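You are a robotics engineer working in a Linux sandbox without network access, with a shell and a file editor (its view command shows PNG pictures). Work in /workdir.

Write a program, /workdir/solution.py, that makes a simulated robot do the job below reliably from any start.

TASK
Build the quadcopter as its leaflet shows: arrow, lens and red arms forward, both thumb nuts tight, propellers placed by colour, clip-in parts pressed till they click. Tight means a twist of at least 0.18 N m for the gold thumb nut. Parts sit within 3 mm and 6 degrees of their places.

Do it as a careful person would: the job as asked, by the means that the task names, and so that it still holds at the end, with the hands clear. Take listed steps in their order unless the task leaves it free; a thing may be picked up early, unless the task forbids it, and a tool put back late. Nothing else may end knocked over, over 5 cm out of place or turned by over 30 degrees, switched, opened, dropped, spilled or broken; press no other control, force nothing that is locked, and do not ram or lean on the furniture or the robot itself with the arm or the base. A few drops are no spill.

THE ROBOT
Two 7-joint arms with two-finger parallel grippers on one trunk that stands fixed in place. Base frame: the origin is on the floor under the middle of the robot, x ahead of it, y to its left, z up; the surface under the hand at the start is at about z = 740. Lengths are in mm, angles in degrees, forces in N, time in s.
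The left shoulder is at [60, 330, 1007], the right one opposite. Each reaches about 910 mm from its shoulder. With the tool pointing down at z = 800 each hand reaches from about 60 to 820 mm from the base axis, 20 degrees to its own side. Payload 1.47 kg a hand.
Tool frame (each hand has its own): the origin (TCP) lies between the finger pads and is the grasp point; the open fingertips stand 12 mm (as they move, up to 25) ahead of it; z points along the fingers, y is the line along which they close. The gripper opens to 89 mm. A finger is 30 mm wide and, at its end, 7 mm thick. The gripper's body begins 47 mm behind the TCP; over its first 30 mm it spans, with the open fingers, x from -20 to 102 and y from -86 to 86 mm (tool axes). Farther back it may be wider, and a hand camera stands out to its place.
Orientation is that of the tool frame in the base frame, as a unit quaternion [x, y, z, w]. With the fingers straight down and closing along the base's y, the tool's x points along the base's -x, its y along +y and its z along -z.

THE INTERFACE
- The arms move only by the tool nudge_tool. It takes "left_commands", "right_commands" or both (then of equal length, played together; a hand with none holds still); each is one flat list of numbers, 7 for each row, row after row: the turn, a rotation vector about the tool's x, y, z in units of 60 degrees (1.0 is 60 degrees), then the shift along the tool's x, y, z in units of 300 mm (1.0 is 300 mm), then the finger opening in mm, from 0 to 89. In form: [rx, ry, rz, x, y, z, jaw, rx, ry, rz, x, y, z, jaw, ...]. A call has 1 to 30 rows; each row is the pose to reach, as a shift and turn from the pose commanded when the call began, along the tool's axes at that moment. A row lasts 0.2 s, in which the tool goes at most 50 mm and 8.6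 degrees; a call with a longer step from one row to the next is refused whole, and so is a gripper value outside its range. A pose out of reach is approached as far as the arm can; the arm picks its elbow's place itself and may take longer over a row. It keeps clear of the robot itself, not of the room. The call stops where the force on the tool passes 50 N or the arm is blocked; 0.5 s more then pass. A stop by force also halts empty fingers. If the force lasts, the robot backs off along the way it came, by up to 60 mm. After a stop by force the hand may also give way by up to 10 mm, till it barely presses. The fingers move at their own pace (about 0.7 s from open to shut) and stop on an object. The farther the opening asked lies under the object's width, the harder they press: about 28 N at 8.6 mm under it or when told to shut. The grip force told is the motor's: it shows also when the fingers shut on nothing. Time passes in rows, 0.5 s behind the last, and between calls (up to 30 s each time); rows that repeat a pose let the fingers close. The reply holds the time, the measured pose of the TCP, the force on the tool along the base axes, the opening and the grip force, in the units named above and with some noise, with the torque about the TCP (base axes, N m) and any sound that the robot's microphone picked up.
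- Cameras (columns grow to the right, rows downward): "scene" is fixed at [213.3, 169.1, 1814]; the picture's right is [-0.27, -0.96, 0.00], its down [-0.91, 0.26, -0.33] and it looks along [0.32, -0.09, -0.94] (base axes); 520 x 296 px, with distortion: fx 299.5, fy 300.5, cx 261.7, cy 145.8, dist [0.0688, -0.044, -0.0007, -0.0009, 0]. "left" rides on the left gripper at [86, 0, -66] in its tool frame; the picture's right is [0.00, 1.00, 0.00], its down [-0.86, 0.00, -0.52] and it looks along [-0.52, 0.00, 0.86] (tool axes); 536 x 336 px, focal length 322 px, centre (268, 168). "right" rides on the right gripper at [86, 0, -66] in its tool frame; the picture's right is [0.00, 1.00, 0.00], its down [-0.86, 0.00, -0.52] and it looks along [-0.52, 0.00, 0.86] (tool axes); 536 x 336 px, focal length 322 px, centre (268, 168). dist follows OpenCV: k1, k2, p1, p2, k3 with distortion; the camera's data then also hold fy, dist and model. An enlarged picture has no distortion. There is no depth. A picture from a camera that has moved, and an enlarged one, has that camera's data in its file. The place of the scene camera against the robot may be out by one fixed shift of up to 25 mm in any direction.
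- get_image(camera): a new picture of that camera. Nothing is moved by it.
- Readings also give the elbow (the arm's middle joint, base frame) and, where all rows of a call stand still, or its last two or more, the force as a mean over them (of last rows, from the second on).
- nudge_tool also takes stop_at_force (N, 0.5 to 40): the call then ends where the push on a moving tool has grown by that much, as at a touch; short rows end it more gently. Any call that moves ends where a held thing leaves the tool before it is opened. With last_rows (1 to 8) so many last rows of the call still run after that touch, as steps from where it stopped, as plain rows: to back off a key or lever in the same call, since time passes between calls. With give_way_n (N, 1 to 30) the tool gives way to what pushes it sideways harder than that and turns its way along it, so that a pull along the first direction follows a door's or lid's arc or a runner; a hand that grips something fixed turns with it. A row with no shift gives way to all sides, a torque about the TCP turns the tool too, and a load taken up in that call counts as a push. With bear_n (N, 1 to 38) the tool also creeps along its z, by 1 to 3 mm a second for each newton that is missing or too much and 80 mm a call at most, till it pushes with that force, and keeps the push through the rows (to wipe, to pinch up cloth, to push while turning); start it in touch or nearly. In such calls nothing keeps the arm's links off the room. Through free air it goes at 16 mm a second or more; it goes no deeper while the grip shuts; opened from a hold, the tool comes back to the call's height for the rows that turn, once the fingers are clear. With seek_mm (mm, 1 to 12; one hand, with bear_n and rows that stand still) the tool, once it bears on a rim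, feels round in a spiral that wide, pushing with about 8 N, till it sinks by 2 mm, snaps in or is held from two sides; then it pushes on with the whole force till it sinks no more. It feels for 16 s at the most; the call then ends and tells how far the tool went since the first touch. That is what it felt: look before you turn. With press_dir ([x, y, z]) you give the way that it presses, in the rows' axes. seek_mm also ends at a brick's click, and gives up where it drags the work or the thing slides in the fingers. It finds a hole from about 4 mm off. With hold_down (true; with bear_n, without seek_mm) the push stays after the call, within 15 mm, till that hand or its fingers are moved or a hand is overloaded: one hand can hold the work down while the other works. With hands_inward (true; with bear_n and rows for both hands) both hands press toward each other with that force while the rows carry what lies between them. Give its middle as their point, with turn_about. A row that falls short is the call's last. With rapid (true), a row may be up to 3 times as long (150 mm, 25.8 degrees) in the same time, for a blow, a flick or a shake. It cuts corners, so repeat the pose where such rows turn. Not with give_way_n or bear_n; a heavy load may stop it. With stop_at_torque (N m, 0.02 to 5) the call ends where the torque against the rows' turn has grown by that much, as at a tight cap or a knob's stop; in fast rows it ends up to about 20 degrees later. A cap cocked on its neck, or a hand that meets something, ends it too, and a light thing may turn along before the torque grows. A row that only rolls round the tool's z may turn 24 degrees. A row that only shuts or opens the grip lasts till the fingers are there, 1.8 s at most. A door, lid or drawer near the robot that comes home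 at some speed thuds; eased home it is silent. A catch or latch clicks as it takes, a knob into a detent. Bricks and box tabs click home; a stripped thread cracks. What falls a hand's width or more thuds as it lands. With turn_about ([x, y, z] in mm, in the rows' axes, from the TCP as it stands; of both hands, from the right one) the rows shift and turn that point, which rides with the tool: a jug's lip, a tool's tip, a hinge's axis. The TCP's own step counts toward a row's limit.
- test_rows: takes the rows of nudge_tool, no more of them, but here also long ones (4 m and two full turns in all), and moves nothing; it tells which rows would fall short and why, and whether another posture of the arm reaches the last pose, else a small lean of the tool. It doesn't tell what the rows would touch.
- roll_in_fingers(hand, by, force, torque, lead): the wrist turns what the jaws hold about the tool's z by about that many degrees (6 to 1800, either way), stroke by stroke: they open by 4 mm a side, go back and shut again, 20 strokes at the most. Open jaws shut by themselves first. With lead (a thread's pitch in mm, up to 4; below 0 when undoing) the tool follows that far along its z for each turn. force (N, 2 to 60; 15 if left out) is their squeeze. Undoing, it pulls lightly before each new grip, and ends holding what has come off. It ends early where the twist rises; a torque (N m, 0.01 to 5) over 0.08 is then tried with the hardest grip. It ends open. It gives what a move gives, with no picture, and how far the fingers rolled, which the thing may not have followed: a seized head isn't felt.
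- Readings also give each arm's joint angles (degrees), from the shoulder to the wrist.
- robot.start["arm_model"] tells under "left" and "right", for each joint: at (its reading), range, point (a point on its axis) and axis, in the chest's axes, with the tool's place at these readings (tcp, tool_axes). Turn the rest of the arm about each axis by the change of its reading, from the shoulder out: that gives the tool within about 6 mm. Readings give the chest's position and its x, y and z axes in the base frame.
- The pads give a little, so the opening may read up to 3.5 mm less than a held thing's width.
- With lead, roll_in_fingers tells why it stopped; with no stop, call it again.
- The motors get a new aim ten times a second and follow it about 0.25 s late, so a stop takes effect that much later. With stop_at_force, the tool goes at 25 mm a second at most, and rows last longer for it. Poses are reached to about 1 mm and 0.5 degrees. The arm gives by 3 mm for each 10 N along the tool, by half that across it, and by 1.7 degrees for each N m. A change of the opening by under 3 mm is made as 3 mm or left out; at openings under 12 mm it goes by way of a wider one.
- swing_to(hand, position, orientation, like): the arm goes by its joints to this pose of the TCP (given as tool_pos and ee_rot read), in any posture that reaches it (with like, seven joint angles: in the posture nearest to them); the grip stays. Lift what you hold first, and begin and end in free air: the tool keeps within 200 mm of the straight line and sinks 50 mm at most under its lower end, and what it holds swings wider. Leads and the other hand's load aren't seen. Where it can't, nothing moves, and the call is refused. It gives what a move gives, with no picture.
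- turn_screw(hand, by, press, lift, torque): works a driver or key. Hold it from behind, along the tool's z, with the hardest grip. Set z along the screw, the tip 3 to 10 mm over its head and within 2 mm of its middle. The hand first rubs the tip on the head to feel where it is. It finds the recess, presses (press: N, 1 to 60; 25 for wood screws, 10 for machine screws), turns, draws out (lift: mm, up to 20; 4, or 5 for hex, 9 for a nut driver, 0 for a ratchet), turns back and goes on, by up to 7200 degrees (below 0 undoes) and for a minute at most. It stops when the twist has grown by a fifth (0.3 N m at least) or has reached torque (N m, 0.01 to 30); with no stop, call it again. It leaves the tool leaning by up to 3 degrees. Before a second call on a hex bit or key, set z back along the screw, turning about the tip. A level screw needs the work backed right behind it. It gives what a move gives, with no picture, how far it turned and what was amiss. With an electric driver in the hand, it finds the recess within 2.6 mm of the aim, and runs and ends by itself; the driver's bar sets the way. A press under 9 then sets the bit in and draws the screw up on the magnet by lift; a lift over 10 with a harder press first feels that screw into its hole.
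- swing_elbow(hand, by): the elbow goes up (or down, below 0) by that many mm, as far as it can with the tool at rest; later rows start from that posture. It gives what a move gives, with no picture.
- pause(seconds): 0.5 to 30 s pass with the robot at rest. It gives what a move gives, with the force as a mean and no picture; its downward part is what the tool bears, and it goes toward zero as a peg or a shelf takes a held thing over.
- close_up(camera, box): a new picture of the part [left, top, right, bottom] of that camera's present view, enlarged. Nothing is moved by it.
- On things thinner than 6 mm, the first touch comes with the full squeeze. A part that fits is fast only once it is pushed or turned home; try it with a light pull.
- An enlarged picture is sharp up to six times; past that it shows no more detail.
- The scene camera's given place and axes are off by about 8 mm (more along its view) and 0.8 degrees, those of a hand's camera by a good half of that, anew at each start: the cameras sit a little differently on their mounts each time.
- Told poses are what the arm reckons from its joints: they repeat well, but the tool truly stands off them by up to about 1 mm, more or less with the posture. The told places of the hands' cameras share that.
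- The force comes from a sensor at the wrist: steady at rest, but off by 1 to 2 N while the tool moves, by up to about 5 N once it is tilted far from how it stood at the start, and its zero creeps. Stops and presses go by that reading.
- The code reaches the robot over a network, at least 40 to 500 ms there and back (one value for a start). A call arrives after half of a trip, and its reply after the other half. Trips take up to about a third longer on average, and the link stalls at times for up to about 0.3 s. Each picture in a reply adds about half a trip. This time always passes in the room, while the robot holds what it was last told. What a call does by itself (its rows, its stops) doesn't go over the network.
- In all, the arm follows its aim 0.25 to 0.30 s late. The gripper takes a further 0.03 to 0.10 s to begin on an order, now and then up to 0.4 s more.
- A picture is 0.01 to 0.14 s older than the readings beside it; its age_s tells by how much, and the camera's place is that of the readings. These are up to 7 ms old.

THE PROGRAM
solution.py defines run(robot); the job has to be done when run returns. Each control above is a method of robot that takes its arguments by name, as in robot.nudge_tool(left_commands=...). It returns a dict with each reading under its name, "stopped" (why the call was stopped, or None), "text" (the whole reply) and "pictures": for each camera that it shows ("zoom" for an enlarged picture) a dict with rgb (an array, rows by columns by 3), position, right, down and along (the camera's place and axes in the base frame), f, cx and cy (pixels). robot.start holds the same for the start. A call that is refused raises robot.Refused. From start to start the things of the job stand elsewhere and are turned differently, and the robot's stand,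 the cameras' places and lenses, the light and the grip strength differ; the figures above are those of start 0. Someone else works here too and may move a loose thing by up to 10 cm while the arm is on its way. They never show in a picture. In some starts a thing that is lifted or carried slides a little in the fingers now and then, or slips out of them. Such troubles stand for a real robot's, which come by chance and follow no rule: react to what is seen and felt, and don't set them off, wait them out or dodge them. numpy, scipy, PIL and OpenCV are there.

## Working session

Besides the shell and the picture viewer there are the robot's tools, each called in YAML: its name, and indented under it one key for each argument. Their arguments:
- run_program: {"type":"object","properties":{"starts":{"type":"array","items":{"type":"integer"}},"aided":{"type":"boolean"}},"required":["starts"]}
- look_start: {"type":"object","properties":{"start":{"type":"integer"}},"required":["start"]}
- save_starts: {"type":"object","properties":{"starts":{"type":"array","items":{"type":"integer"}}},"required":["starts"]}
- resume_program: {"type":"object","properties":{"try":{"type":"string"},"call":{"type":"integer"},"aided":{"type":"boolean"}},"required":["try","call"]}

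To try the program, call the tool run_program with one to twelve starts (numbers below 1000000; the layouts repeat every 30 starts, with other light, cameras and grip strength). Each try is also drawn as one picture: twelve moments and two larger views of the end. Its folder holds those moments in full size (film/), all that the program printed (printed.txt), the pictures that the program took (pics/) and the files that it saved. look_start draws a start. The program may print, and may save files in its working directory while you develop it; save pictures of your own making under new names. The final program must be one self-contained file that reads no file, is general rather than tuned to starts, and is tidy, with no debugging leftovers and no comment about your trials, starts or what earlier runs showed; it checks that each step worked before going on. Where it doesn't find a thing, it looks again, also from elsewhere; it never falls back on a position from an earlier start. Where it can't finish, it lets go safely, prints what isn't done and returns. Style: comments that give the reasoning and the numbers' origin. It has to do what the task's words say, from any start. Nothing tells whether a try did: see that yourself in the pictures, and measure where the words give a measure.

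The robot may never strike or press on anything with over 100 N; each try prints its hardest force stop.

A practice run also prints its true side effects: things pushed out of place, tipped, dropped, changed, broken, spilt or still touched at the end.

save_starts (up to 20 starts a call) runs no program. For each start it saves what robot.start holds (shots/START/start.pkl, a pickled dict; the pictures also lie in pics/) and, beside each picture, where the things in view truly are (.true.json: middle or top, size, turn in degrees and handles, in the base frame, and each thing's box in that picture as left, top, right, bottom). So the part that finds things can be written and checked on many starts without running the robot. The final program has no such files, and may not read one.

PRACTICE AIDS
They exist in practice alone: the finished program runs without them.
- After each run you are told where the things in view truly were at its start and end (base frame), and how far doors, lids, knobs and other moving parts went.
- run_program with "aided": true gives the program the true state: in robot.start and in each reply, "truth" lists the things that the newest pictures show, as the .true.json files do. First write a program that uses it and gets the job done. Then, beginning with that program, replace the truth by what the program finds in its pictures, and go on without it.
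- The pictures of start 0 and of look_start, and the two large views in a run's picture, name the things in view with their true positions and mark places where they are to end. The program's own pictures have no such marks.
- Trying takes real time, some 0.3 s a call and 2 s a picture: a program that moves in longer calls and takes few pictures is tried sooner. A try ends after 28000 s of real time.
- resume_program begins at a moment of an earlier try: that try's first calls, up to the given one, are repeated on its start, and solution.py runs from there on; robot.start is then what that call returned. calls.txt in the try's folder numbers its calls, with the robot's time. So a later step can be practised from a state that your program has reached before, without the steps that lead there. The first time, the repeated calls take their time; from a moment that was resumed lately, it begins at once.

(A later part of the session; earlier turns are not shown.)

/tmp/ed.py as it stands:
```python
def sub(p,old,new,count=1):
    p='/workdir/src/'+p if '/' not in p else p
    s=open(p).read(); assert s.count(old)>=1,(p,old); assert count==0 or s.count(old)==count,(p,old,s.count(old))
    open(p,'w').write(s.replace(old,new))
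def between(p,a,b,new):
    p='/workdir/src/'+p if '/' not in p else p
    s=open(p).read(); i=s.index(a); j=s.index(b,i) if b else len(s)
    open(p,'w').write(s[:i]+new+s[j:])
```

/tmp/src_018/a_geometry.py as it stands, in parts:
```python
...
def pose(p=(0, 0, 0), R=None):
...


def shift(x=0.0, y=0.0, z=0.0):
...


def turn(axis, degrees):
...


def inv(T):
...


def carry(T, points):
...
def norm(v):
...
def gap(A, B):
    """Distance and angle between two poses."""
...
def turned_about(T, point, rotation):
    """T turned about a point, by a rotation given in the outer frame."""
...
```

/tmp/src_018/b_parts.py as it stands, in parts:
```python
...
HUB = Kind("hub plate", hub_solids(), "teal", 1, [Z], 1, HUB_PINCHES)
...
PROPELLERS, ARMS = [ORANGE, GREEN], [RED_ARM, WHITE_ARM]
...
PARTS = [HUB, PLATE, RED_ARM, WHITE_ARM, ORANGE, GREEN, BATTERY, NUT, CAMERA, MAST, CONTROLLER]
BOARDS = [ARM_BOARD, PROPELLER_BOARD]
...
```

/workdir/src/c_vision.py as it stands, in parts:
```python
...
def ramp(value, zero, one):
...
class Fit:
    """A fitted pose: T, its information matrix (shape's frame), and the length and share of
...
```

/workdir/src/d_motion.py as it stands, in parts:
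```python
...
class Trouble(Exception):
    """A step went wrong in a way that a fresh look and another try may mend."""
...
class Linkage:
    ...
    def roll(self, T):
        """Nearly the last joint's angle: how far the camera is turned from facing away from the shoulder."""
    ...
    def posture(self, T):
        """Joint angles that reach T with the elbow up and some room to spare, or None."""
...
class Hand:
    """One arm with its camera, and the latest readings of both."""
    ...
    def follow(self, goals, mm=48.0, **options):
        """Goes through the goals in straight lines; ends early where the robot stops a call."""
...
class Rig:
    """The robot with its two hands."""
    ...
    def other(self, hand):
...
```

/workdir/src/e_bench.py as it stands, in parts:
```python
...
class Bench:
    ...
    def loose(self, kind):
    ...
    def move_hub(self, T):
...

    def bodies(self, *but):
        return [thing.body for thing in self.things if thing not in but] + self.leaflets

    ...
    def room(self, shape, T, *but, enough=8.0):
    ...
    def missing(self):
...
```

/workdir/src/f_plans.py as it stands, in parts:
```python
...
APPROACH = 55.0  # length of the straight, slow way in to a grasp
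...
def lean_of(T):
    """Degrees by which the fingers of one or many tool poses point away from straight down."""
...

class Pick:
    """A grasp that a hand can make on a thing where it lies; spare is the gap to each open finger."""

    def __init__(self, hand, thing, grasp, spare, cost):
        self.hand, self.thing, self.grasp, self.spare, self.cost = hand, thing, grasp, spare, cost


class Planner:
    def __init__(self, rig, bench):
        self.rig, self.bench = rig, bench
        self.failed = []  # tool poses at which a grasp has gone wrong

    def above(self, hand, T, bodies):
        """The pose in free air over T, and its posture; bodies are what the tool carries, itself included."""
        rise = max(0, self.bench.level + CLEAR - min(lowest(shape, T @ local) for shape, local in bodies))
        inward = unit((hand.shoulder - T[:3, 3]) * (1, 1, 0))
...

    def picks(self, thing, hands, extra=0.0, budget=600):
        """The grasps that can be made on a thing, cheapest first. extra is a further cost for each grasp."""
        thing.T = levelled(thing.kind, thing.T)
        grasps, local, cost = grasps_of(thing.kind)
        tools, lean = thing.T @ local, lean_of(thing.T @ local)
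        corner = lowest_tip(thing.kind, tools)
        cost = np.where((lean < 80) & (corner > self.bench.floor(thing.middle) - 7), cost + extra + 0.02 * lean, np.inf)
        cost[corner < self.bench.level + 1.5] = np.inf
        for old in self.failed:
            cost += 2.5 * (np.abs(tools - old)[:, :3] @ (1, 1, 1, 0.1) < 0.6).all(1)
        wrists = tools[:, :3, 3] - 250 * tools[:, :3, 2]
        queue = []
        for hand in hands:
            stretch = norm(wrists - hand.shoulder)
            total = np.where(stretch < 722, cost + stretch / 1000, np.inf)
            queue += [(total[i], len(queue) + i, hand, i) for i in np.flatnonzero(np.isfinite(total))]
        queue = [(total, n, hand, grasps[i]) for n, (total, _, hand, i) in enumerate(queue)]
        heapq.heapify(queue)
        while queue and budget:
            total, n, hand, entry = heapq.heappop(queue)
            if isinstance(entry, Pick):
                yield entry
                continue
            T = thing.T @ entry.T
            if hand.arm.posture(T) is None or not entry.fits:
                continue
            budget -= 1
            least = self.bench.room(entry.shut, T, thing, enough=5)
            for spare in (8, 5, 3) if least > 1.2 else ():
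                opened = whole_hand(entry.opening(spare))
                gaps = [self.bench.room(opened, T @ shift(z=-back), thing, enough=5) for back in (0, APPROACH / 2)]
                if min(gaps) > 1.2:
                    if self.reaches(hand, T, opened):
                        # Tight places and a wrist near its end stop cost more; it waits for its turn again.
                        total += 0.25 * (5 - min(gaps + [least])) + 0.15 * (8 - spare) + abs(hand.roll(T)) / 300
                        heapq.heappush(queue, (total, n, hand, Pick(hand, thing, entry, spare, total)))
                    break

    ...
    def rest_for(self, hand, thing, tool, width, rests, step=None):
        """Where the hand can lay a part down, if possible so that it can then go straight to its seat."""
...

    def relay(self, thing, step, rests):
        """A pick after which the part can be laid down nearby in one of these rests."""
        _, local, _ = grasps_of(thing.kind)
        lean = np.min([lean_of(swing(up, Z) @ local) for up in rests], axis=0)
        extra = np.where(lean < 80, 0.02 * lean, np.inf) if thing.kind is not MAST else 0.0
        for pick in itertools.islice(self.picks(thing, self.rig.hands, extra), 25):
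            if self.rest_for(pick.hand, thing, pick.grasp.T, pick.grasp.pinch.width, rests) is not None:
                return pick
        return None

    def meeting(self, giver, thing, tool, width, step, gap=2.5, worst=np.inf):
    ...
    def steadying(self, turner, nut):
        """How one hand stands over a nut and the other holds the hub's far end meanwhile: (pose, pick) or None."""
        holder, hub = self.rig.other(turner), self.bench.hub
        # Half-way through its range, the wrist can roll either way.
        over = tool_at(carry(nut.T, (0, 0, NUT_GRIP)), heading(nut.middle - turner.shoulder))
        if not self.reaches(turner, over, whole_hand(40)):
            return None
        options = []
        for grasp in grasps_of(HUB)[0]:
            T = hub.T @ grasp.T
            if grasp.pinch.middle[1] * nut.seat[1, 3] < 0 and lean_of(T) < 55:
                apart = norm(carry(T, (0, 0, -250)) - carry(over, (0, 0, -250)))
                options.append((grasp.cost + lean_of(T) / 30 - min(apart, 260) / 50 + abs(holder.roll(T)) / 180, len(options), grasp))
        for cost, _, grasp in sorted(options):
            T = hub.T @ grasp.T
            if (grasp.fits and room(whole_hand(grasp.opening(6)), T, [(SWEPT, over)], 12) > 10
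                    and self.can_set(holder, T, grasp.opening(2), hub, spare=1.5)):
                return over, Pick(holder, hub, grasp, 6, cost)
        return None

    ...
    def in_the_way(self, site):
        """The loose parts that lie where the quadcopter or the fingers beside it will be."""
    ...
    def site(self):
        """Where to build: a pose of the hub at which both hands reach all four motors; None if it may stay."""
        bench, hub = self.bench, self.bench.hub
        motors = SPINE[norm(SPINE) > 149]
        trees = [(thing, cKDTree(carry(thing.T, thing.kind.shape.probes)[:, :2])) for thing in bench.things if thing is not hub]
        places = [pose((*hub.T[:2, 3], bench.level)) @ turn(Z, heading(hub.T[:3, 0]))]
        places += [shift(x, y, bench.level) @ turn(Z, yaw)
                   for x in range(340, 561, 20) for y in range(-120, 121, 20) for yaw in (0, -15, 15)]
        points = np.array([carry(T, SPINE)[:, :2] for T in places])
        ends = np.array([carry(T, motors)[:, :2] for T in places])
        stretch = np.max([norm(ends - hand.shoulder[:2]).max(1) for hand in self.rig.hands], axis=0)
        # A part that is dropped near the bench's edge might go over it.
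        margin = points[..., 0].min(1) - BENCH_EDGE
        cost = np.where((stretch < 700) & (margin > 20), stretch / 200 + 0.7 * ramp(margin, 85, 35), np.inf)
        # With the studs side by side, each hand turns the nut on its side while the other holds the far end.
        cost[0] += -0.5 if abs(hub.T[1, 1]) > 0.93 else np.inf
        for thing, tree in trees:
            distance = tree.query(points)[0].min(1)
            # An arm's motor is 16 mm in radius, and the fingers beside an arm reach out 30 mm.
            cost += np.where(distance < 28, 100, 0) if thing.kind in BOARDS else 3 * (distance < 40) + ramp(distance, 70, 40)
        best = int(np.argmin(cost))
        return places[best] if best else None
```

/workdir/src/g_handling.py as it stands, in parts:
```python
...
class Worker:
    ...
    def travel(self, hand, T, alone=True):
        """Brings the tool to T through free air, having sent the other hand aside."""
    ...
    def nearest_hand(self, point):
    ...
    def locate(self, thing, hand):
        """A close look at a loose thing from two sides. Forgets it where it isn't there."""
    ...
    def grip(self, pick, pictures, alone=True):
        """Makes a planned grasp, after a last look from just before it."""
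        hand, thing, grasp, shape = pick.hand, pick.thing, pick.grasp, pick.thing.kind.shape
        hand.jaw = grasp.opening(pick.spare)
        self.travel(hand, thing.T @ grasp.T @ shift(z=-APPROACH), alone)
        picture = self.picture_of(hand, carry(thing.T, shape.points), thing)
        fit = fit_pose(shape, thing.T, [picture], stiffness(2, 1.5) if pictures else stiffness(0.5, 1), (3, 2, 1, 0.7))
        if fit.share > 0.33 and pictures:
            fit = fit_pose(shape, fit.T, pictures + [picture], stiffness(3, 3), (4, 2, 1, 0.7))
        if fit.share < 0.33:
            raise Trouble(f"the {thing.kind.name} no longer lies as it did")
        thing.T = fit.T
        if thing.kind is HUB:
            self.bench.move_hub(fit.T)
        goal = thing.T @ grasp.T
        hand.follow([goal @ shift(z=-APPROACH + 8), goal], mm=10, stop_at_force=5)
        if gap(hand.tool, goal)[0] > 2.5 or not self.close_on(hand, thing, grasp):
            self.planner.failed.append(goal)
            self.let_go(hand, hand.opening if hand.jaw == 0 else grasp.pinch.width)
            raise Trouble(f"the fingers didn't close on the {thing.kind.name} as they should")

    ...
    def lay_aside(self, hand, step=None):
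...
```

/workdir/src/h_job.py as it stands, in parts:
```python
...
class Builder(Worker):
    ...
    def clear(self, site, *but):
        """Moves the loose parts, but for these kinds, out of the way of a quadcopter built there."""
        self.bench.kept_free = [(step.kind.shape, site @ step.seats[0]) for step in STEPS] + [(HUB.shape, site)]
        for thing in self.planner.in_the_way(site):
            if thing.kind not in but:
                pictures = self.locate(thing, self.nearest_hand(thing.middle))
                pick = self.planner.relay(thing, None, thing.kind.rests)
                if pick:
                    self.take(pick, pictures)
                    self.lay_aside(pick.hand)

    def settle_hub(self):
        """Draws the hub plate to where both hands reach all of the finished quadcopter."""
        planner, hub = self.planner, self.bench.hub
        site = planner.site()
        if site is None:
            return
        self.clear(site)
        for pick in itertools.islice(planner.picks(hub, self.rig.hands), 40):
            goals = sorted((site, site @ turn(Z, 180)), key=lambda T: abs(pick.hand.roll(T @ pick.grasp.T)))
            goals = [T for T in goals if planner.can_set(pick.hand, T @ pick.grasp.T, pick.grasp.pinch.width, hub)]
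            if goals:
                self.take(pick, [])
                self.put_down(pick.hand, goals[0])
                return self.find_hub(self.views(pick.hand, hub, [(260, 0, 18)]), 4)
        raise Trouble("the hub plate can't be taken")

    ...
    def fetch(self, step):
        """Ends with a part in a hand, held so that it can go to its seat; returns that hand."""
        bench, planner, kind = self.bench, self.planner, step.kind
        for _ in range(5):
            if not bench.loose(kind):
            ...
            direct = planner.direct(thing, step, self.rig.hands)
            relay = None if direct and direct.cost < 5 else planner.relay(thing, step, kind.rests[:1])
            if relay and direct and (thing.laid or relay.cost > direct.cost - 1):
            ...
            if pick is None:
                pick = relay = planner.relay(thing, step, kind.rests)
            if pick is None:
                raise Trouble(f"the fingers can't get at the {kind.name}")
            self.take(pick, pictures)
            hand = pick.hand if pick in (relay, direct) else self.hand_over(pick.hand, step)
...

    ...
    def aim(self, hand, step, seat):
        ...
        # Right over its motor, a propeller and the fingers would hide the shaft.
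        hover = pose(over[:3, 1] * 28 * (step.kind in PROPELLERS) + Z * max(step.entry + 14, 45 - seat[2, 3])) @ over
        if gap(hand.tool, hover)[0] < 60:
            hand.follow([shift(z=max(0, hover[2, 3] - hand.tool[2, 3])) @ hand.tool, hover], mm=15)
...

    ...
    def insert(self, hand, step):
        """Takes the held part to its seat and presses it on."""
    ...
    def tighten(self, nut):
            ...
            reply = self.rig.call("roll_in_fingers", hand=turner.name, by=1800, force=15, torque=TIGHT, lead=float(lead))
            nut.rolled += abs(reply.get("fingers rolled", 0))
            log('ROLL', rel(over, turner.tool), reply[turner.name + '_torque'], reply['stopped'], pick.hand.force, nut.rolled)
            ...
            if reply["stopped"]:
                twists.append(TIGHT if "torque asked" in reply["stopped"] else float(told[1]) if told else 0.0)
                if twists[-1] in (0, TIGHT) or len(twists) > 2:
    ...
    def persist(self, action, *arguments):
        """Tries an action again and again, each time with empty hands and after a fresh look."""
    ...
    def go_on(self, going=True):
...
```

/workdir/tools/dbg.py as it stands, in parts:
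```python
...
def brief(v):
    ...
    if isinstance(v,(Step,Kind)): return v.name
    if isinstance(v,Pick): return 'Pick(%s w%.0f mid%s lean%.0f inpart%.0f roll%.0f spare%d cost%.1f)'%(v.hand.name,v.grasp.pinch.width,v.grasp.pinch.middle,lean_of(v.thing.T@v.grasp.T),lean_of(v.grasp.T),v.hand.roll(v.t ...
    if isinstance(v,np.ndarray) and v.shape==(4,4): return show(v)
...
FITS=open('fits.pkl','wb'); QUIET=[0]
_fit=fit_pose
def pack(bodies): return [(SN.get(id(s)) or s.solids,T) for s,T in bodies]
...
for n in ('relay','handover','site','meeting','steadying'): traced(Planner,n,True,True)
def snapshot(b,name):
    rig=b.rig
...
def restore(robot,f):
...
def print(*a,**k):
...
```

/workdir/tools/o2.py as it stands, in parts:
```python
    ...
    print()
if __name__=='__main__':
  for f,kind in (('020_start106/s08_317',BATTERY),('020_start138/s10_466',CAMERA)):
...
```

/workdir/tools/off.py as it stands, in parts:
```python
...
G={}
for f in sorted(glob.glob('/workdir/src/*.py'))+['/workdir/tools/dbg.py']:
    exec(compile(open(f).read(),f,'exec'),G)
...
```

View /workdir/view/m.png

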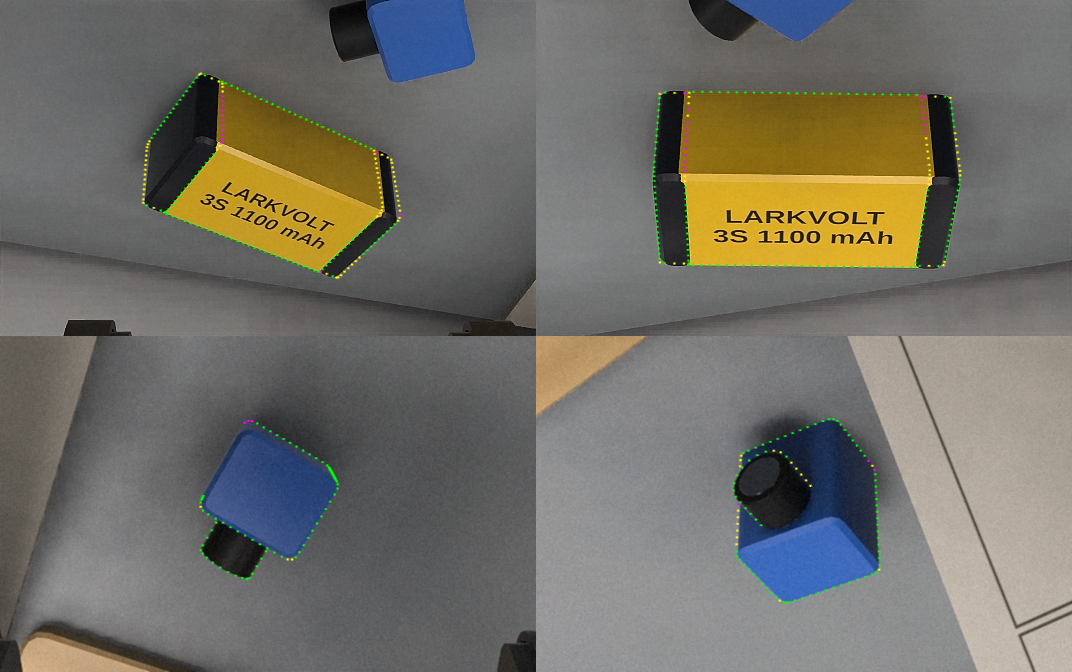

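```bash
cd /workdir; python3 - <<'E'
import sys; sys.path.insert(0,'/workdir/tools')
from ed import *
between('f_plans.py','class Pick:','class Planner:','''class Pick:
    """A grasp that a hand can make on a thing where it lies.

    spare is the gap to each open finger. T is the tool's pose in the thing's frame; it differs
    from the grasp's where the fingers come askew and turn the thing square as they shut.
    """

    def __init__(self, hand, thing, grasp, T, spare, cost):
        self.hand, self.thing, self.grasp, self.T, self.spare, self.cost = hand, thing, grasp, T, spare, cost


''')
sub('f_plans.py','''    def picks(self, thing, hands, extra=0.0, budget=600):''','''    def picks(self, thing, hands, extra=0.0, skew=0, budget=600):''')
sub('f_plans.py','''        tools, lean = thing.T @ local, lean_of(thing.T @ local)
''','''        squared = turned_about(thing.T, thing.middle, turn(Z, skew))
        tools, lean = squared @ local, lean_of(squared @ local)
''')
sub('f_plans.py','cost + extra + 0.02 * lean, np.inf)','cost + extra + 0.02 * lean + abs(skew) / 8, np.inf)')
sub('f_plans.py','''            T = thing.T @ entry.T
            if hand.arm.posture(T) is None''','''            T = squared @ entry.T
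            if hand.arm.posture(T) is None''')
sub('f_plans.py','''                if min(gaps) > 1.2:
''','''                if min(gaps) > 1.2 and (not skew or room(opened, T, [thing.body]) > 1.5):
''')
sub('f_plans.py','Pick(hand, thing, entry, spare, total)','Pick(hand, thing, entry, inv(thing.T) @ T, spare, total)')
sub('f_plans.py','Pick(holder, hub, grasp, 6, cost)','Pick(holder, hub, grasp, grasp.T, 6, cost)')
sub('f_plans.py','''        for pick in itertools.islice(self.picks(thing, self.rig.hands, extra), 25):
            if self.rest_for(pick.hand, thing, pick.grasp.T, pick.grasp.pinch.width, rests) is not None:
                return pick
        return None
''','''        for skew in (0, 12, -12, 24, -24):
            for pick in itertools.islice(self.picks(thing, self.rig.hands, extra, skew), 25):
                if self.rest_for(pick.hand, thing, pick.grasp.T, pick.grasp.pinch.width, rests) is not None:
                    return pick
        return None
''')
sub('f_plans.py','''    def relay(self, thing, step, rests):''','''    def relay(self, thing, rests):''')
sub('f_plans.py','''stretch / 200 + 0.7 * ramp(margin, 85, 35), np.inf)''','''stretch / 200 + ramp(stretch, 660, 700) + 0.7 * ramp(margin, 85, 35), np.inf)''')
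sub('g_handling.py','self.travel(hand, thing.T @ grasp.T @ shift(z=-APPROACH), alone)','self.travel(hand, thing.T @ pick.T @ shift(z=-APPROACH), alone)')
sub('g_handling.py','''        goal = thing.T @ grasp.T
        hand.follow([goal @''','''        goal = thing.T @ pick.T
        hand.follow([goal @''')
between('h_job.py','        for thing in self.planner.in_the_way(site):','    def settle_hub','''        for thing in self.planner.in_the_way(site):
            if thing.kind not in but:
                self.move_aside(thing)

    def move_aside(self, thing):
        """Lays a loose part on a free spot; tells whether it could be taken."""
        pictures = self.locate(thing, self.nearest_hand(thing.middle))
        pick = self.planner.relay(thing, thing.kind.rests)
        if pick:
            self.take(pick, pictures)
            self.lay_aside(pick.hand)
        return bool(pick)

''')
sub('h_job.py','planner.relay(thing, step, kind.rests[:1])','planner.relay(thing, kind.rests[:1])')
sub('h_job.py','''                pick = relay = planner.relay(thing, step, kind.rests)
            if pick is None:
                raise Trouble(f"the fingers can't get at the {kind.name}")
''','''                pick = relay = planner.relay(thing, kind.rests)
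            if pick is None:
                if not any(self.move_aside(other) for other in bench.neighbours(thing)):
                    raise Trouble(f"the fingers can't get at the {kind.name}")
                continue
''')
sub('e_bench.py','''    def bodies(self, *but):''','''    def neighbours(self, thing):
        """The loose parts within a hand's width of this one, nearest first."""
        gaps = {other: room(*thing.body, [other.body], 70) for kind in PARTS for other in self.loose(kind) if other is not thing}
        return sorted((other for other in gaps if gaps[other] < 70), key=gaps.get)

    def bodies(self, *but):''')
sub('h_job.py','''        hover = pose(over[:3, 1] * 28 * (step.kind in PROPELLERS) + Z * max(step.entry + 14, 45 - seat[2, 3])) @ over
''','''        aside = np.copysign(28, over[:3, 1] @ (hand.shoulder - over[:3, 3])) * (step.kind in PROPELLERS)
        hover = pose(over[:3, 1] * aside + Z * max(step.entry + 14, 45 - seat[2, 3])) @ over
''')
sub('/workdir/tools/dbg.py',"lean_of(v.thing.T@v.grasp.T),lean_of(v.grasp.T),v.hand.roll(v.thing.T@v.grasp.T),v.spare,v.cost)","lean_of(v.thing.T@v.T),lean_of(v.grasp.T),v.hand.roll(v.thing.T@v.T),v.spare,v.cost)+' skew%.0f'%gap(v.T,v.grasp.T)[1]*(gap(v.T,v.grasp.T)[1]>1)")
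E
cat > tools/sim.py <<'E'
# kinematic dry run of the whole job from a snapshot: sim.py [-j mm] SNAP...
import sys; sys.path.insert(0,'/workdir/tools')
from off import *
import time,types,builtins
OUT=[]
def say(*a): OUT.append(' '.join(map(str,a)))
G['print']=say; G['log']=lambda *a:None; G['snapshot']=lambda *a:None
G['fit_pose']=lambda shape,T,*a,**k:Fit(T,None,1e4,1e4)
Bench.seek=lambda *a:None; Bench.masked=lambda *a:None
Hand.picture=lambda self,*a,**k:types.SimpleNamespace(tool=self.tool,hands=[],blockers=[])
Builder.look_again=lambda self:None
def nudge(self,poses,**o):
    for T in poses:
        j=self.arm.posture(T)
        if j is None:
            st=norm(carry(T,(0,0,-250))-self.shoulder)
            if st>716 or abs(self.roll(T))>173 or st<650:
                f=sys._getframe(1); names=[]
                while f and len(names)<4:
                    if f.f_code.co_name not in('w','follow'): names.append(f.f_code.co_name)
                    f=f.f_back
                say('!reach',self.name,'st%.0f roll%.0f'%(st,self.roll(T)),'<'.join(names)); break
        else: self.joints=j
    self.tool=poses[-1]; self.rig.time+=.7+.2*len(poses)
    if self.jaw>0 or not self.load: self.opening=self.jaw
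    return {'stopped':None}
Hand.nudge=nudge
def swing_to(self,T,j): self.rig.time+=1+np.abs(j-self.joints).max()/45; self.tool,self.joints=T,j; return {'stopped':None}
Hand.swing_to=swing_to
_close=Worker.close_on
def close_on(self,hand,thing,grasp):
    hand.jaw=0; hand.opening=grasp.pinch.width; hand.set_jaw=lambda j:None
    try: return _close(self,hand,thing,grasp)
    finally: del hand.set_jaw
Worker.close_on=close_on
def push(self,hand,home,force,rim=np.inf):
    hand.nudge([shift(z=home-hand.tool[2,3])@hand.tool]); self.rig.clicks+=force>20; self.rig.time+=12; return 0.
Builder.push=push
_put=Builder.put_down
def put_down(self,hand,T):
    t=hand.load.thing; _put(self,hand,T); t.T=T; say('put')
    if t.kind is HUB: self.bench.move_hub(T)
Builder.put_down=put_down
_take=Builder.take
def take(self,p,pics):
    l=lean_of(p.thing.T@p.T); sk=gap(p.T,p.grasp.T)[1]
    if p.cost>4 or l>45 or sk>1 or p.spare<5: say('%s(%s w%.0f l%.0f c%.1f%s%s)'%(p.thing.kind.name,p.hand.name[0],p.grasp.pinch.width,l,p.cost,' sk%.0f'%sk*int(sk>1),' sp%d'%p.spare*(p.spare<8)))
    else: say(p.thing.kind.name.split()[-1][:4])
    _take(self,p,pics)
Builder.take=take
_over=Builder.hand_over
def hand_over(self,*a): say('HANDOVER'); return _over(self,*a)
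Builder.hand_over=hand_over
def call(self,control,**k): self.time+=60; return {'stopped':'torque asked','fingers rolled':2200,'left_torque':0,'right_torque':0}
Rig.call=call
def dry(f,jit=0,seed=0,edit=None):
    b=restore(None,f); OUT.clear(); b.rig.robot.Refused=KeyError; rng=np.random.default_rng(seed); t0=time.process_time()
    for t in b.bench.things:
        if t.kind not in BOARDS and jit: t.T=shift(*rng.normal(0,jit,2))@turned_about(t.T,t.middle,turn(Z,rng.normal(0,jit)))
    if edit: edit(b,rng)
    G['TRIES']=2
    miss=[k.name for k in b.bench.missing()]
    left=b.go_on(b.persist(b.settle_hub) if 's_hub' in f else True)
    return '%s %s %.0fs cpu%.0f %s: '%('FAIL' if left else 'ok',f.split('/')[-2][4:],b.rig.time,time.process_time()-t0,miss or '')+' '.join(OUT)
if __name__=='__main__':
    a=sys.argv[1:]; jit=0
    if a[0]=='-j': jit=float(a[1]); a=a[2:]
    import multiprocessing as mp
    with mp.Pool(2) as P:
        for r in P.starmap(dry,[(os.path.join('/workdir',f),jit,i) for i,f in enumerate(a)]): builtins.print(r)
E
time python3 tools/sim.py runs/020_*/s_hub* runs/018_start{90,92,93,97,101,115}/s_hub* runs/017_start69/s_hub*
```

```text
FAIL start102 4s cpu1 : plat Trouble: can't multiply sequence by non-int of type 'numpy.bool'. plat Trouble: can't multiply sequence by non-int of type 'numpy.bool'.
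FAIL start106 4s cpu1 : plat Trouble: can't multiply sequence by non-int of type 'numpy.bool'. plat Trouble: can't multiply sequence by non-int of type 'numpy.bool'.
FAIL start125 21s cpu1 : Trouble: can't multiply sequence by non-int of type 'numpy.bool'. Trouble: can't multiply sequence by non-int of type 'numpy.bool'.
FAIL start138 4s cpu1 : plat Trouble: can't multiply sequence by non-int of type 'numpy.bool'. plat Trouble: can't multiply sequence by non-int of type 'numpy.bool'.
FAIL start90 4s cpu1 : plat Trouble: can't multiply sequence by non-int of type 'numpy.bool'. plat Trouble: can't multiply sequence by non-int of type 'numpy.bool'.
FAIL start92 4s cpu1 : plat Trouble: can't multiply sequence by non-int of type 'numpy.bool'. plat Trouble: can't multiply sequence by non-int of type 'numpy.bool'.
FAIL start93 4s cpu1 : plat Trouble: can't multiply sequence by non-int of type 'numpy.bool'. plat Trouble: can't multiply sequence by non-int of type 'numpy.bool'.
FAIL start97 13s cpu1 : Trouble: can't multiply sequence by non-int of type 'numpy.bool'. Trouble: can't multiply sequence by non-int of type 'numpy.bool'.
FAIL start101 4s cpu1 : plat Trouble: can't multiply sequence by non-int of type 'numpy.bool'. plat Trouble: can't multiply sequence by non-int of type 'numpy.bool'.
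FAIL start115 4s cpu1 : plat Trouble: can't multiply sequence by non-int of type 'numpy.bool'. plat Trouble: can't multiply sequence by non-int of type 'numpy.bool'.
FAIL start69 14s cpu1 : Trouble: can't multiply sequence by non-int of type 'numpy.bool'. Trouble: can't multiply sequence by non-int of type 'numpy.bool'.
real	0m6.365s
user	0m11.371s
sys	0m0.105s
```

```bash
cd /workdir && ls && wc -l src/*.py tools/*.py && cat tools/sim.py && cat tools/dbg.py
```

```text
pics
runs
shots
solution.py
src
start0
tools
view
   189 src/a_geometry.py
   210 src/b_parts.py
   364 src/c_vision.py
   225 src/d_motion.py
   224 src/e_bench.py
   344 src/f_plans.py
   306 src/g_handling.py
   407 src/h_job.py
     7 tools/build.py
   124 tools/dbg.py
    40 tools/dev.py
    12 tools/e1.py
    43 tools/e2.py
    20 tools/e3.py
    27 tools/e4.py
    27 tools/e5.py
     8 tools/ed.py
    65 tools/explib.py
    27 tools/g1.py
    21 tools/g2.py
    22 tools/g3.py
    12 tools/g4.py
    60 tools/g5.py
    25 tools/g6.py
     9 tools/g7.py
    24 tools/g8.py
    12 tools/lint.py
    16 tools/mont.py
    20 tools/o1.py
    23 tools/o2.py
     9 tools/off.py
    39 tools/shapefit.py
    70 tools/sim.py
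    25 tools/t1.py
    18 tools/t2.py
    12 tools/t3.py
    16 tools/t4.py
    28 tools/t5.py
    19 tools/t6.py
    20 tools/truth.py
    35 tools/vf.py
    22 tools/x1.py
    30 tools/x2.py
    33 tools/x3.py
    16 tools/x4.py
    16 tools/x5.py
   120 tools/xlib.py
    18 tools/xr.py
  3459 total
# kinematic dry run of the whole job from a snapshot: sim.py [-j mm] SNAP...
import sys; sys.path.insert(0,'/workdir/tools')
from off import *
import time,types,builtins
OUT=[]
def say(*a): OUT.append(' '.join(map(str,a)))
G['print']=say; G['log']=lambda *a:None; G['snapshot']=lambda *a:None
G['fit_pose']=lambda shape,T,*a,**k:Fit(T,None,1e4,1e4)
Bench.seek=lambda *a:None; Bench.masked=lambda *a:None
Hand.picture=lambda self,*a,**k:types.SimpleNamespace(tool=self.tool,hands=[],blockers=[])
Builder.look_again=lambda self:None
def nudge(self,poses,**o):
    for T in poses:
        j=self.arm.posture(T)
        if j is None:
            st=norm(carry(T,(0,0,-250))-self.shoulder)
            if st>716 or abs(self.roll(T))>173 or st<650:
                f=sys._getframe(1); names=[]
                while f and len(names)<4:
                    if f.f_code.co_name not in('w','follow'): names.append(f.f_code.co_name)
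                    f=f.f_back
                say('!reach',self.name,'st%.0f roll%.0f'%(st,self.roll(T)),'<'.join(names)); break
        else: self.joints=j
    self.tool=poses[-1]; self.rig.time+=.7+.2*len(poses)
    if self.jaw>0 or not self.load: self.opening=self.jaw
    return {'stopped':None}
Hand.nudge=nudge
def swing_to(self,T,j): self.rig.time+=1+np.abs(j-self.joints).max()/45; self.tool,self.joints=T,j; return {'stopped':None}
Hand.swing_to=swing_to
_close=Worker.close_on
def close_on(self,hand,thing,grasp):
    hand.jaw=0; hand.opening=grasp.pinch.width; hand.set_jaw=lambda j:None
    try: return _close(self,hand,thing,grasp)
    finally: del hand.set_jaw
Worker.close_on=close_on
def push(self,hand,home,force,rim=np.inf):
    hand.nudge([shift(z=home-hand.tool[2,3])@hand.tool]); self.rig.clicks+=force>20; self.rig.time+=12; return 0.
Builder.push=push
_put=Builder.put_down
def put_down(self,hand,T):
    t=hand.load.thing; _put(self,hand,T); t.T=T; say('put')
    if t.kind is HUB: self.bench.move_hub(T)
Builder.put_down=put_down
_take=Builder.take
def take(self,p,pics):
    l=lean_of(p.thing.T@p.T); sk=gap(p.T,p.grasp.T)[1]
    if p.cost>4 or l>45 or sk>1 or p.spare<5: say('%s(%s w%.0f l%.0f c%.1f%s%s)'%(p.thing.kind.name,p.hand.name[0],p.grasp.pinch.width,l,p.cost,' sk%.0f'%sk*int(sk>1),' sp%d'%p.spare*(p.spare<8)))
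    else: say(p.thing.kind.name.split()[-1][:4])
    _take(self,p,pics)
Builder.take=take
_over=Builder.hand_over
def hand_over(self,*a): say('HANDOVER'); return _over(self,*a)
Builder.hand_over=hand_over
def call(self,control,**k): self.time+=60; return {'stopped':'torque asked','fingers rolled':2200,'left_torque':0,'right_torque':0}
Rig.call=call
def dry(f,jit=0,seed=0,edit=None):
    b=restore(None,f); OUT.clear(); b.rig.robot.Refused=KeyError; rng=np.random.default_rng(seed); t0=time.process_time()
    for t in b.bench.things:
        if t.kind not in BOARDS and jit: t.T=shift(*rng.normal(0,jit,2))@turned_about(t.T,t.middle,turn(Z,rng.normal(0,jit)))
    if edit: edit(b,rng)
    G['TRIES']=2
    miss=[k.name for k in b.bench.missing()]
    left=b.go_on(b.persist(b.settle_hub) if 's_hub' in f else True)
    return '%s %s %.0fs cpu%.0f %s: '%('FAIL' if left else 'ok',f.split('/')[-2][4:],b.rig.time,time.process_time()-t0,miss or '')+' '.join(OUT)
if __name__=='__main__':
    a=sys.argv[1:]; jit=0
    if a[0]=='-j': jit=float(a[1]); a=a[2:]
    import multiprocessing as mp
    with mp.Pool(2) as P:
        for r in P.starmap(dry,[(os.path.join('/workdir',f),jit,i) for i,f in enumerate(a)]): builtins.print(r)
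# ---- development wrapper: logs and pictures ----
import pickle,re,time,sys,os,traceback
np.set_printoptions(precision=1,suppress=True,linewidth=170)
LOGF=open('log.txt','w'); DEP=[0]; NOW=[0.0,0]; PN=[0]
def log(*a): print('%4.0f'%NOW[0],' '*DEP[0]+' '.join(map(str,a)),file=LOGF,flush=True)
def extra(r):
    return ' | '.join(l[:230] for l in r['text'].split('\n') if not re.match(r'(time|left_|right_|chest|truth|(left|right) joints allow)',l) and l.strip() and 'picture' not in l)
def show(T): return '%s y%.0f t%.0f'%(T[:3,3],heading(T[:3,0]),angle_between(T[:3,2],Z))
def rel(A,B):
    v=twist(inv(A)@B); return 'd%s r%s'%(v[3:],np.degrees(v[:3]))
SN={id(k.shape):k.name for k in PARTS+BOARDS}
def brief(v):
    if isinstance(v,Hand): return v.name
    if isinstance(v,Thing): return '%s@%s'%(v.kind.name,show(v.T))
    if isinstance(v,(Step,Kind)): return v.name
    if isinstance(v,Pick): return 'Pick(%s w%.0f mid%s lean%.0f inpart%.0f roll%.0f spare%d cost%.1f)'%(v.hand.name,v.grasp.pinch.width,v.grasp.pinch.middle,lean_of(v.thing.T@v.T),lean_of(v.grasp.T),v.hand.roll(v.thing.T@v.T),v.spare,v.cost)+' skew%.0f'%gap(v.T,v.grasp.T)[1]*(gap(v.T,v.grasp.T)[1]>1)
    if isinstance(v,np.ndarray) and v.shape==(4,4): return show(v)
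    if isinstance(v,Fit): return 'Fit(%.2f)'%v.share
    if isinstance(v,tuple): return '('+', '.join(map(brief,v))+')'
    if isinstance(v,list): return '[%d]'%len(v)
    if isinstance(v,(bool,int,float,str,np.bool_)) or v is None: return str(v)
    return ''
TRUTH=[]
TN={'hub plate':'hub','top plate':'top plate','red arm':'red motor','white arm':'white motor','orange propeller':'orange','green propeller':'green','battery':'battery','thumb nut':'nut','nose camera':'camera','GPS mast':'mast','flight controller':'controller','quad':'hub'}
def vs_truth(name,T):
    if name not in TN or not TRUTH: return ''
    m=carry(T,KN['hub plate' if name=='quad' else name].shape.middle); c=[t for t in TRUTH if TN[name] in t['name']]
    if not c: return 'T?'
    t=min(c,key=lambda t:norm(m-t['centre'])); d=m-t['centre']
    return 'ERR[%d %d %d|%d|%d]'%(*np.round(d),round((heading(T[:3,0])-t['yaw']+45)%90-45),round(angle_between(T[:3,2],Z)-t['tilt']))
_call=Rig.call
def call(self,control,**k):
    NOW[1]+=1
    try: r=_call(self,control,**k)
    except Exception as e:
        log('#%d'%NOW[1],control,'REFUSED',str(e)[:200]); raise
    NOW[0]=self.time; x=extra(r).replace('the force on the tool changed by as much as was asked; the commanded pose now lies on the row\'s line, as far along as the tool got','touch')
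    if x and not x.endswith('touch') and control not in('close_up','get_image'):
        h=self.left if 'left_commands' in k or k.get('hand')=='left' else self.right
        log('#%d'%NOW[1],control,x,'F',h.force,'open',h.opening)
    if 'pictures' in r and r['pictures']: self.lastpic=list(r['pictures'].values())[0]; TRUTH[:]=r.get('truth') or []
    return r
Rig.call=call
PICS=[]
_picture=Hand.picture
def picture(self,*a,**k):
    p=_picture(self,*a,**k); PN[0]+=1; p.n=PN[0]; p.drawn=[]
    pickle.dump(dict(data={k:v for k,v in self.rig.lastpic.items() if k!='rgb'},jpg=cv2.imencode('.png',p.raw)[1],correction=self.correction,grey=self.grey,opening=self.opening,hand=self.name),open('p%03d.pkl'%p.n,'wb'))
    if TRUTH: pickle.dump(TRUTH,open('t%03d.pkl'%p.n,'wb'))
    return p
Hand.picture=picture
FITS=open('fits.pkl','wb'); QUIET=[0]
_fit=fit_pose
def pack(bodies): return [(SN.get(id(s)) or s.solids,T) for s,T in bodies]
def fit_pose(shape,T,pictures,prior,reaches=(4,2,1)):
    f=_fit(shape,T,pictures,prior,reaches)
    if not QUIET[0] and not (sys._getframe(1).f_code.co_name=='check_load' and reaches[0]==4):
        log('fit',SN.get(id(shape),'quad'),[p.n for p in pictures],'%.2f/%.0f'%(f.share,f.matched),rel(T,f.T),vs_truth(SN.get(id(shape),'quad'),f.T))
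        pickle.dump(dict(kind=SN.get(id(shape),'quad'),solids=None if id(shape) in SN else shape.solids,T=T,out=f.T,prior=prior,reaches=reaches,pics=[(p.n,p.camera,pack(p.hands),pack(p.blockers)) for p in pictures]),FITS); FITS.flush()
    return f
def quiet(fn,say=None):
    def w(*a,**k):
        QUIET[0]+=1
        try: r=fn(*a,**k)
        finally: QUIET[0]-=1
        if say and not QUIET[0]: say(a,r)
        return r
    return w
recognise=quiet(recognise,lambda a,r:log('recognise',a[0].name,r and ('%.2f/%.0f'%(r.share,r.matched),show(r.T))))
calibrate=quiet(calibrate,lambda a,r:log('calibrate',[p.n for p in a[0]],rel(np.eye(4),r[0]),show(r[1]),r[2:]))
Bench.take_stock=quiet(Bench.take_stock,lambda a,r:log('stock',[p.n for p in a[1]],'; '.join('%s %s%s'%(t.kind.name,t.middle.round(),'%.2f'%t.fit.share if hasattr(t,'fit') else '') for t in a[0].things if t.step is None and t.kind in a[2]),'MISSING',[k.name for k in a[2] if len(a[0].all_of(k))<k.count]))
def traced(cls,name,result=False,inner=False):
    fn=getattr(cls,name)
    def w(self,*a,**k):
        if QUIET[0]: return fn(self,*a,**k)
        t0=time.process_time(); s=name+'('+', '.join(filter(None,map(brief,a)))+')'
        if not result: log(s,'#%d'%NOW[1])
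        DEP[0]+=1; QUIET[0]+=inner
        try: r=fn(self,*a,**k)
        except Exception as e:
            if not hasattr(e,'logged'): e.logged=1; log('TROUBLE',e,'in',name, '' if isinstance(e,Trouble) else traceback.format_exc())
            raise
        finally: DEP[0]-=1; QUIET[0]-=inner
        if result: log(name if len(s)>60 else s,'->',brief(r),'%.1fs'%(time.process_time()-t0) if time.process_time()-t0>1 else '')
        return r
    setattr(cls,name,w)
for n in ('locate','take','put_down','hand_over','insert','settle_hub','look_again','tighten','press_on','empty_hands','mount','get_to_know'):
    if hasattr(Builder,n): traced(Builder,n)
for n in ('relay','handover','site','meeting','steadying'): traced(Planner,n,True,True)
def snapshot(b,name):
    rig=b.rig
    st=dict(start={k:v for k,v in rig.robot.start.items() if k not in('pictures','text','truth')},calls=NOW[1],clicks=rig.clicks,
        hands={h.name:(h.correction,h.grey,h.parked) for h in rig.hands},level=b.bench.level,leaflets=[s.solids for s,_ in b.bench.leaflets],
        things=[(t.kind.name,{k:(STEPS.index(v) if k=='step' and v else v) for k,v in t.__dict__.items() if k not in('kind','fit')}) for t in b.bench.things],kept=pack(b.bench.kept_free))
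    st['start']['pictures']={k:dict(v,rgb=v['rgb'][:,:,:0]) for k,v in rig.robot.start['pictures'].items()}
    pickle.dump(st,open(name+'.pkl','wb'))
KN={k.name:k for k in PARTS+BOARDS}
class Fake:
    def __init__(s,robot,start): s.r=robot; s.start=start
    def __getattr__(s,n): return getattr(s.r,n)
def restore(robot,f):
    st=pickle.load(open(f,'rb')); b=Builder(Fake(robot,st['start'])); NOW[1]=st['calls']; b.rig.clicks=st.get('clicks',0); b.ready=True
    if robot is not None: b.rig.call('pause',seconds=.5)
    for h in b.rig.hands: h.correction,h.grey,h.parked=st['hands'][h.name]; h.jaw=h.opening
    b.bench.level=st['level']; b.bench.leaflets=[(Shape(s),np.eye(4)) for s in st['leaflets']]
    b.bench.kept_free=[(KN[n].shape,T) for n,T in st['kept']]
    for n,d in st['things']:
        t=Thing(KN[n],None); t.__dict__.update(d); t.step=None if t.step is None else STEPS[t.step]; t.seat=np.eye(4) if n=='hub plate' else t.seat; t.home=d.get('home',t.seat); b.bench.things.append(t)
    return b
_mount=Builder.mount
def mount(self,step):
    snapshot(self,'s%02d_%d'%(STEPS.index(step),NOW[1])); return _mount(self,step)
Builder.mount=mount
_settle=Builder.settle_hub
def settle(self):
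    snapshot(self,'s_hub_%d'%NOW[1]); return _settle(self)
Builder.settle_hub=settle
_again=Builder.look_again
def again(self):
    snapshot(self,'s_look_%d'%NOW[1]); return _again(self)
Builder.look_again=again
def print(*a,**k):
    if k.get('file'): return __builtins__['print'](*a,**k) if isinstance(__builtins__,dict) else __builtins__.print(*a,**k)
    sys.stdout.write('%.0f '%NOW[0]+' '.join(map(str,a))+'\n')
```

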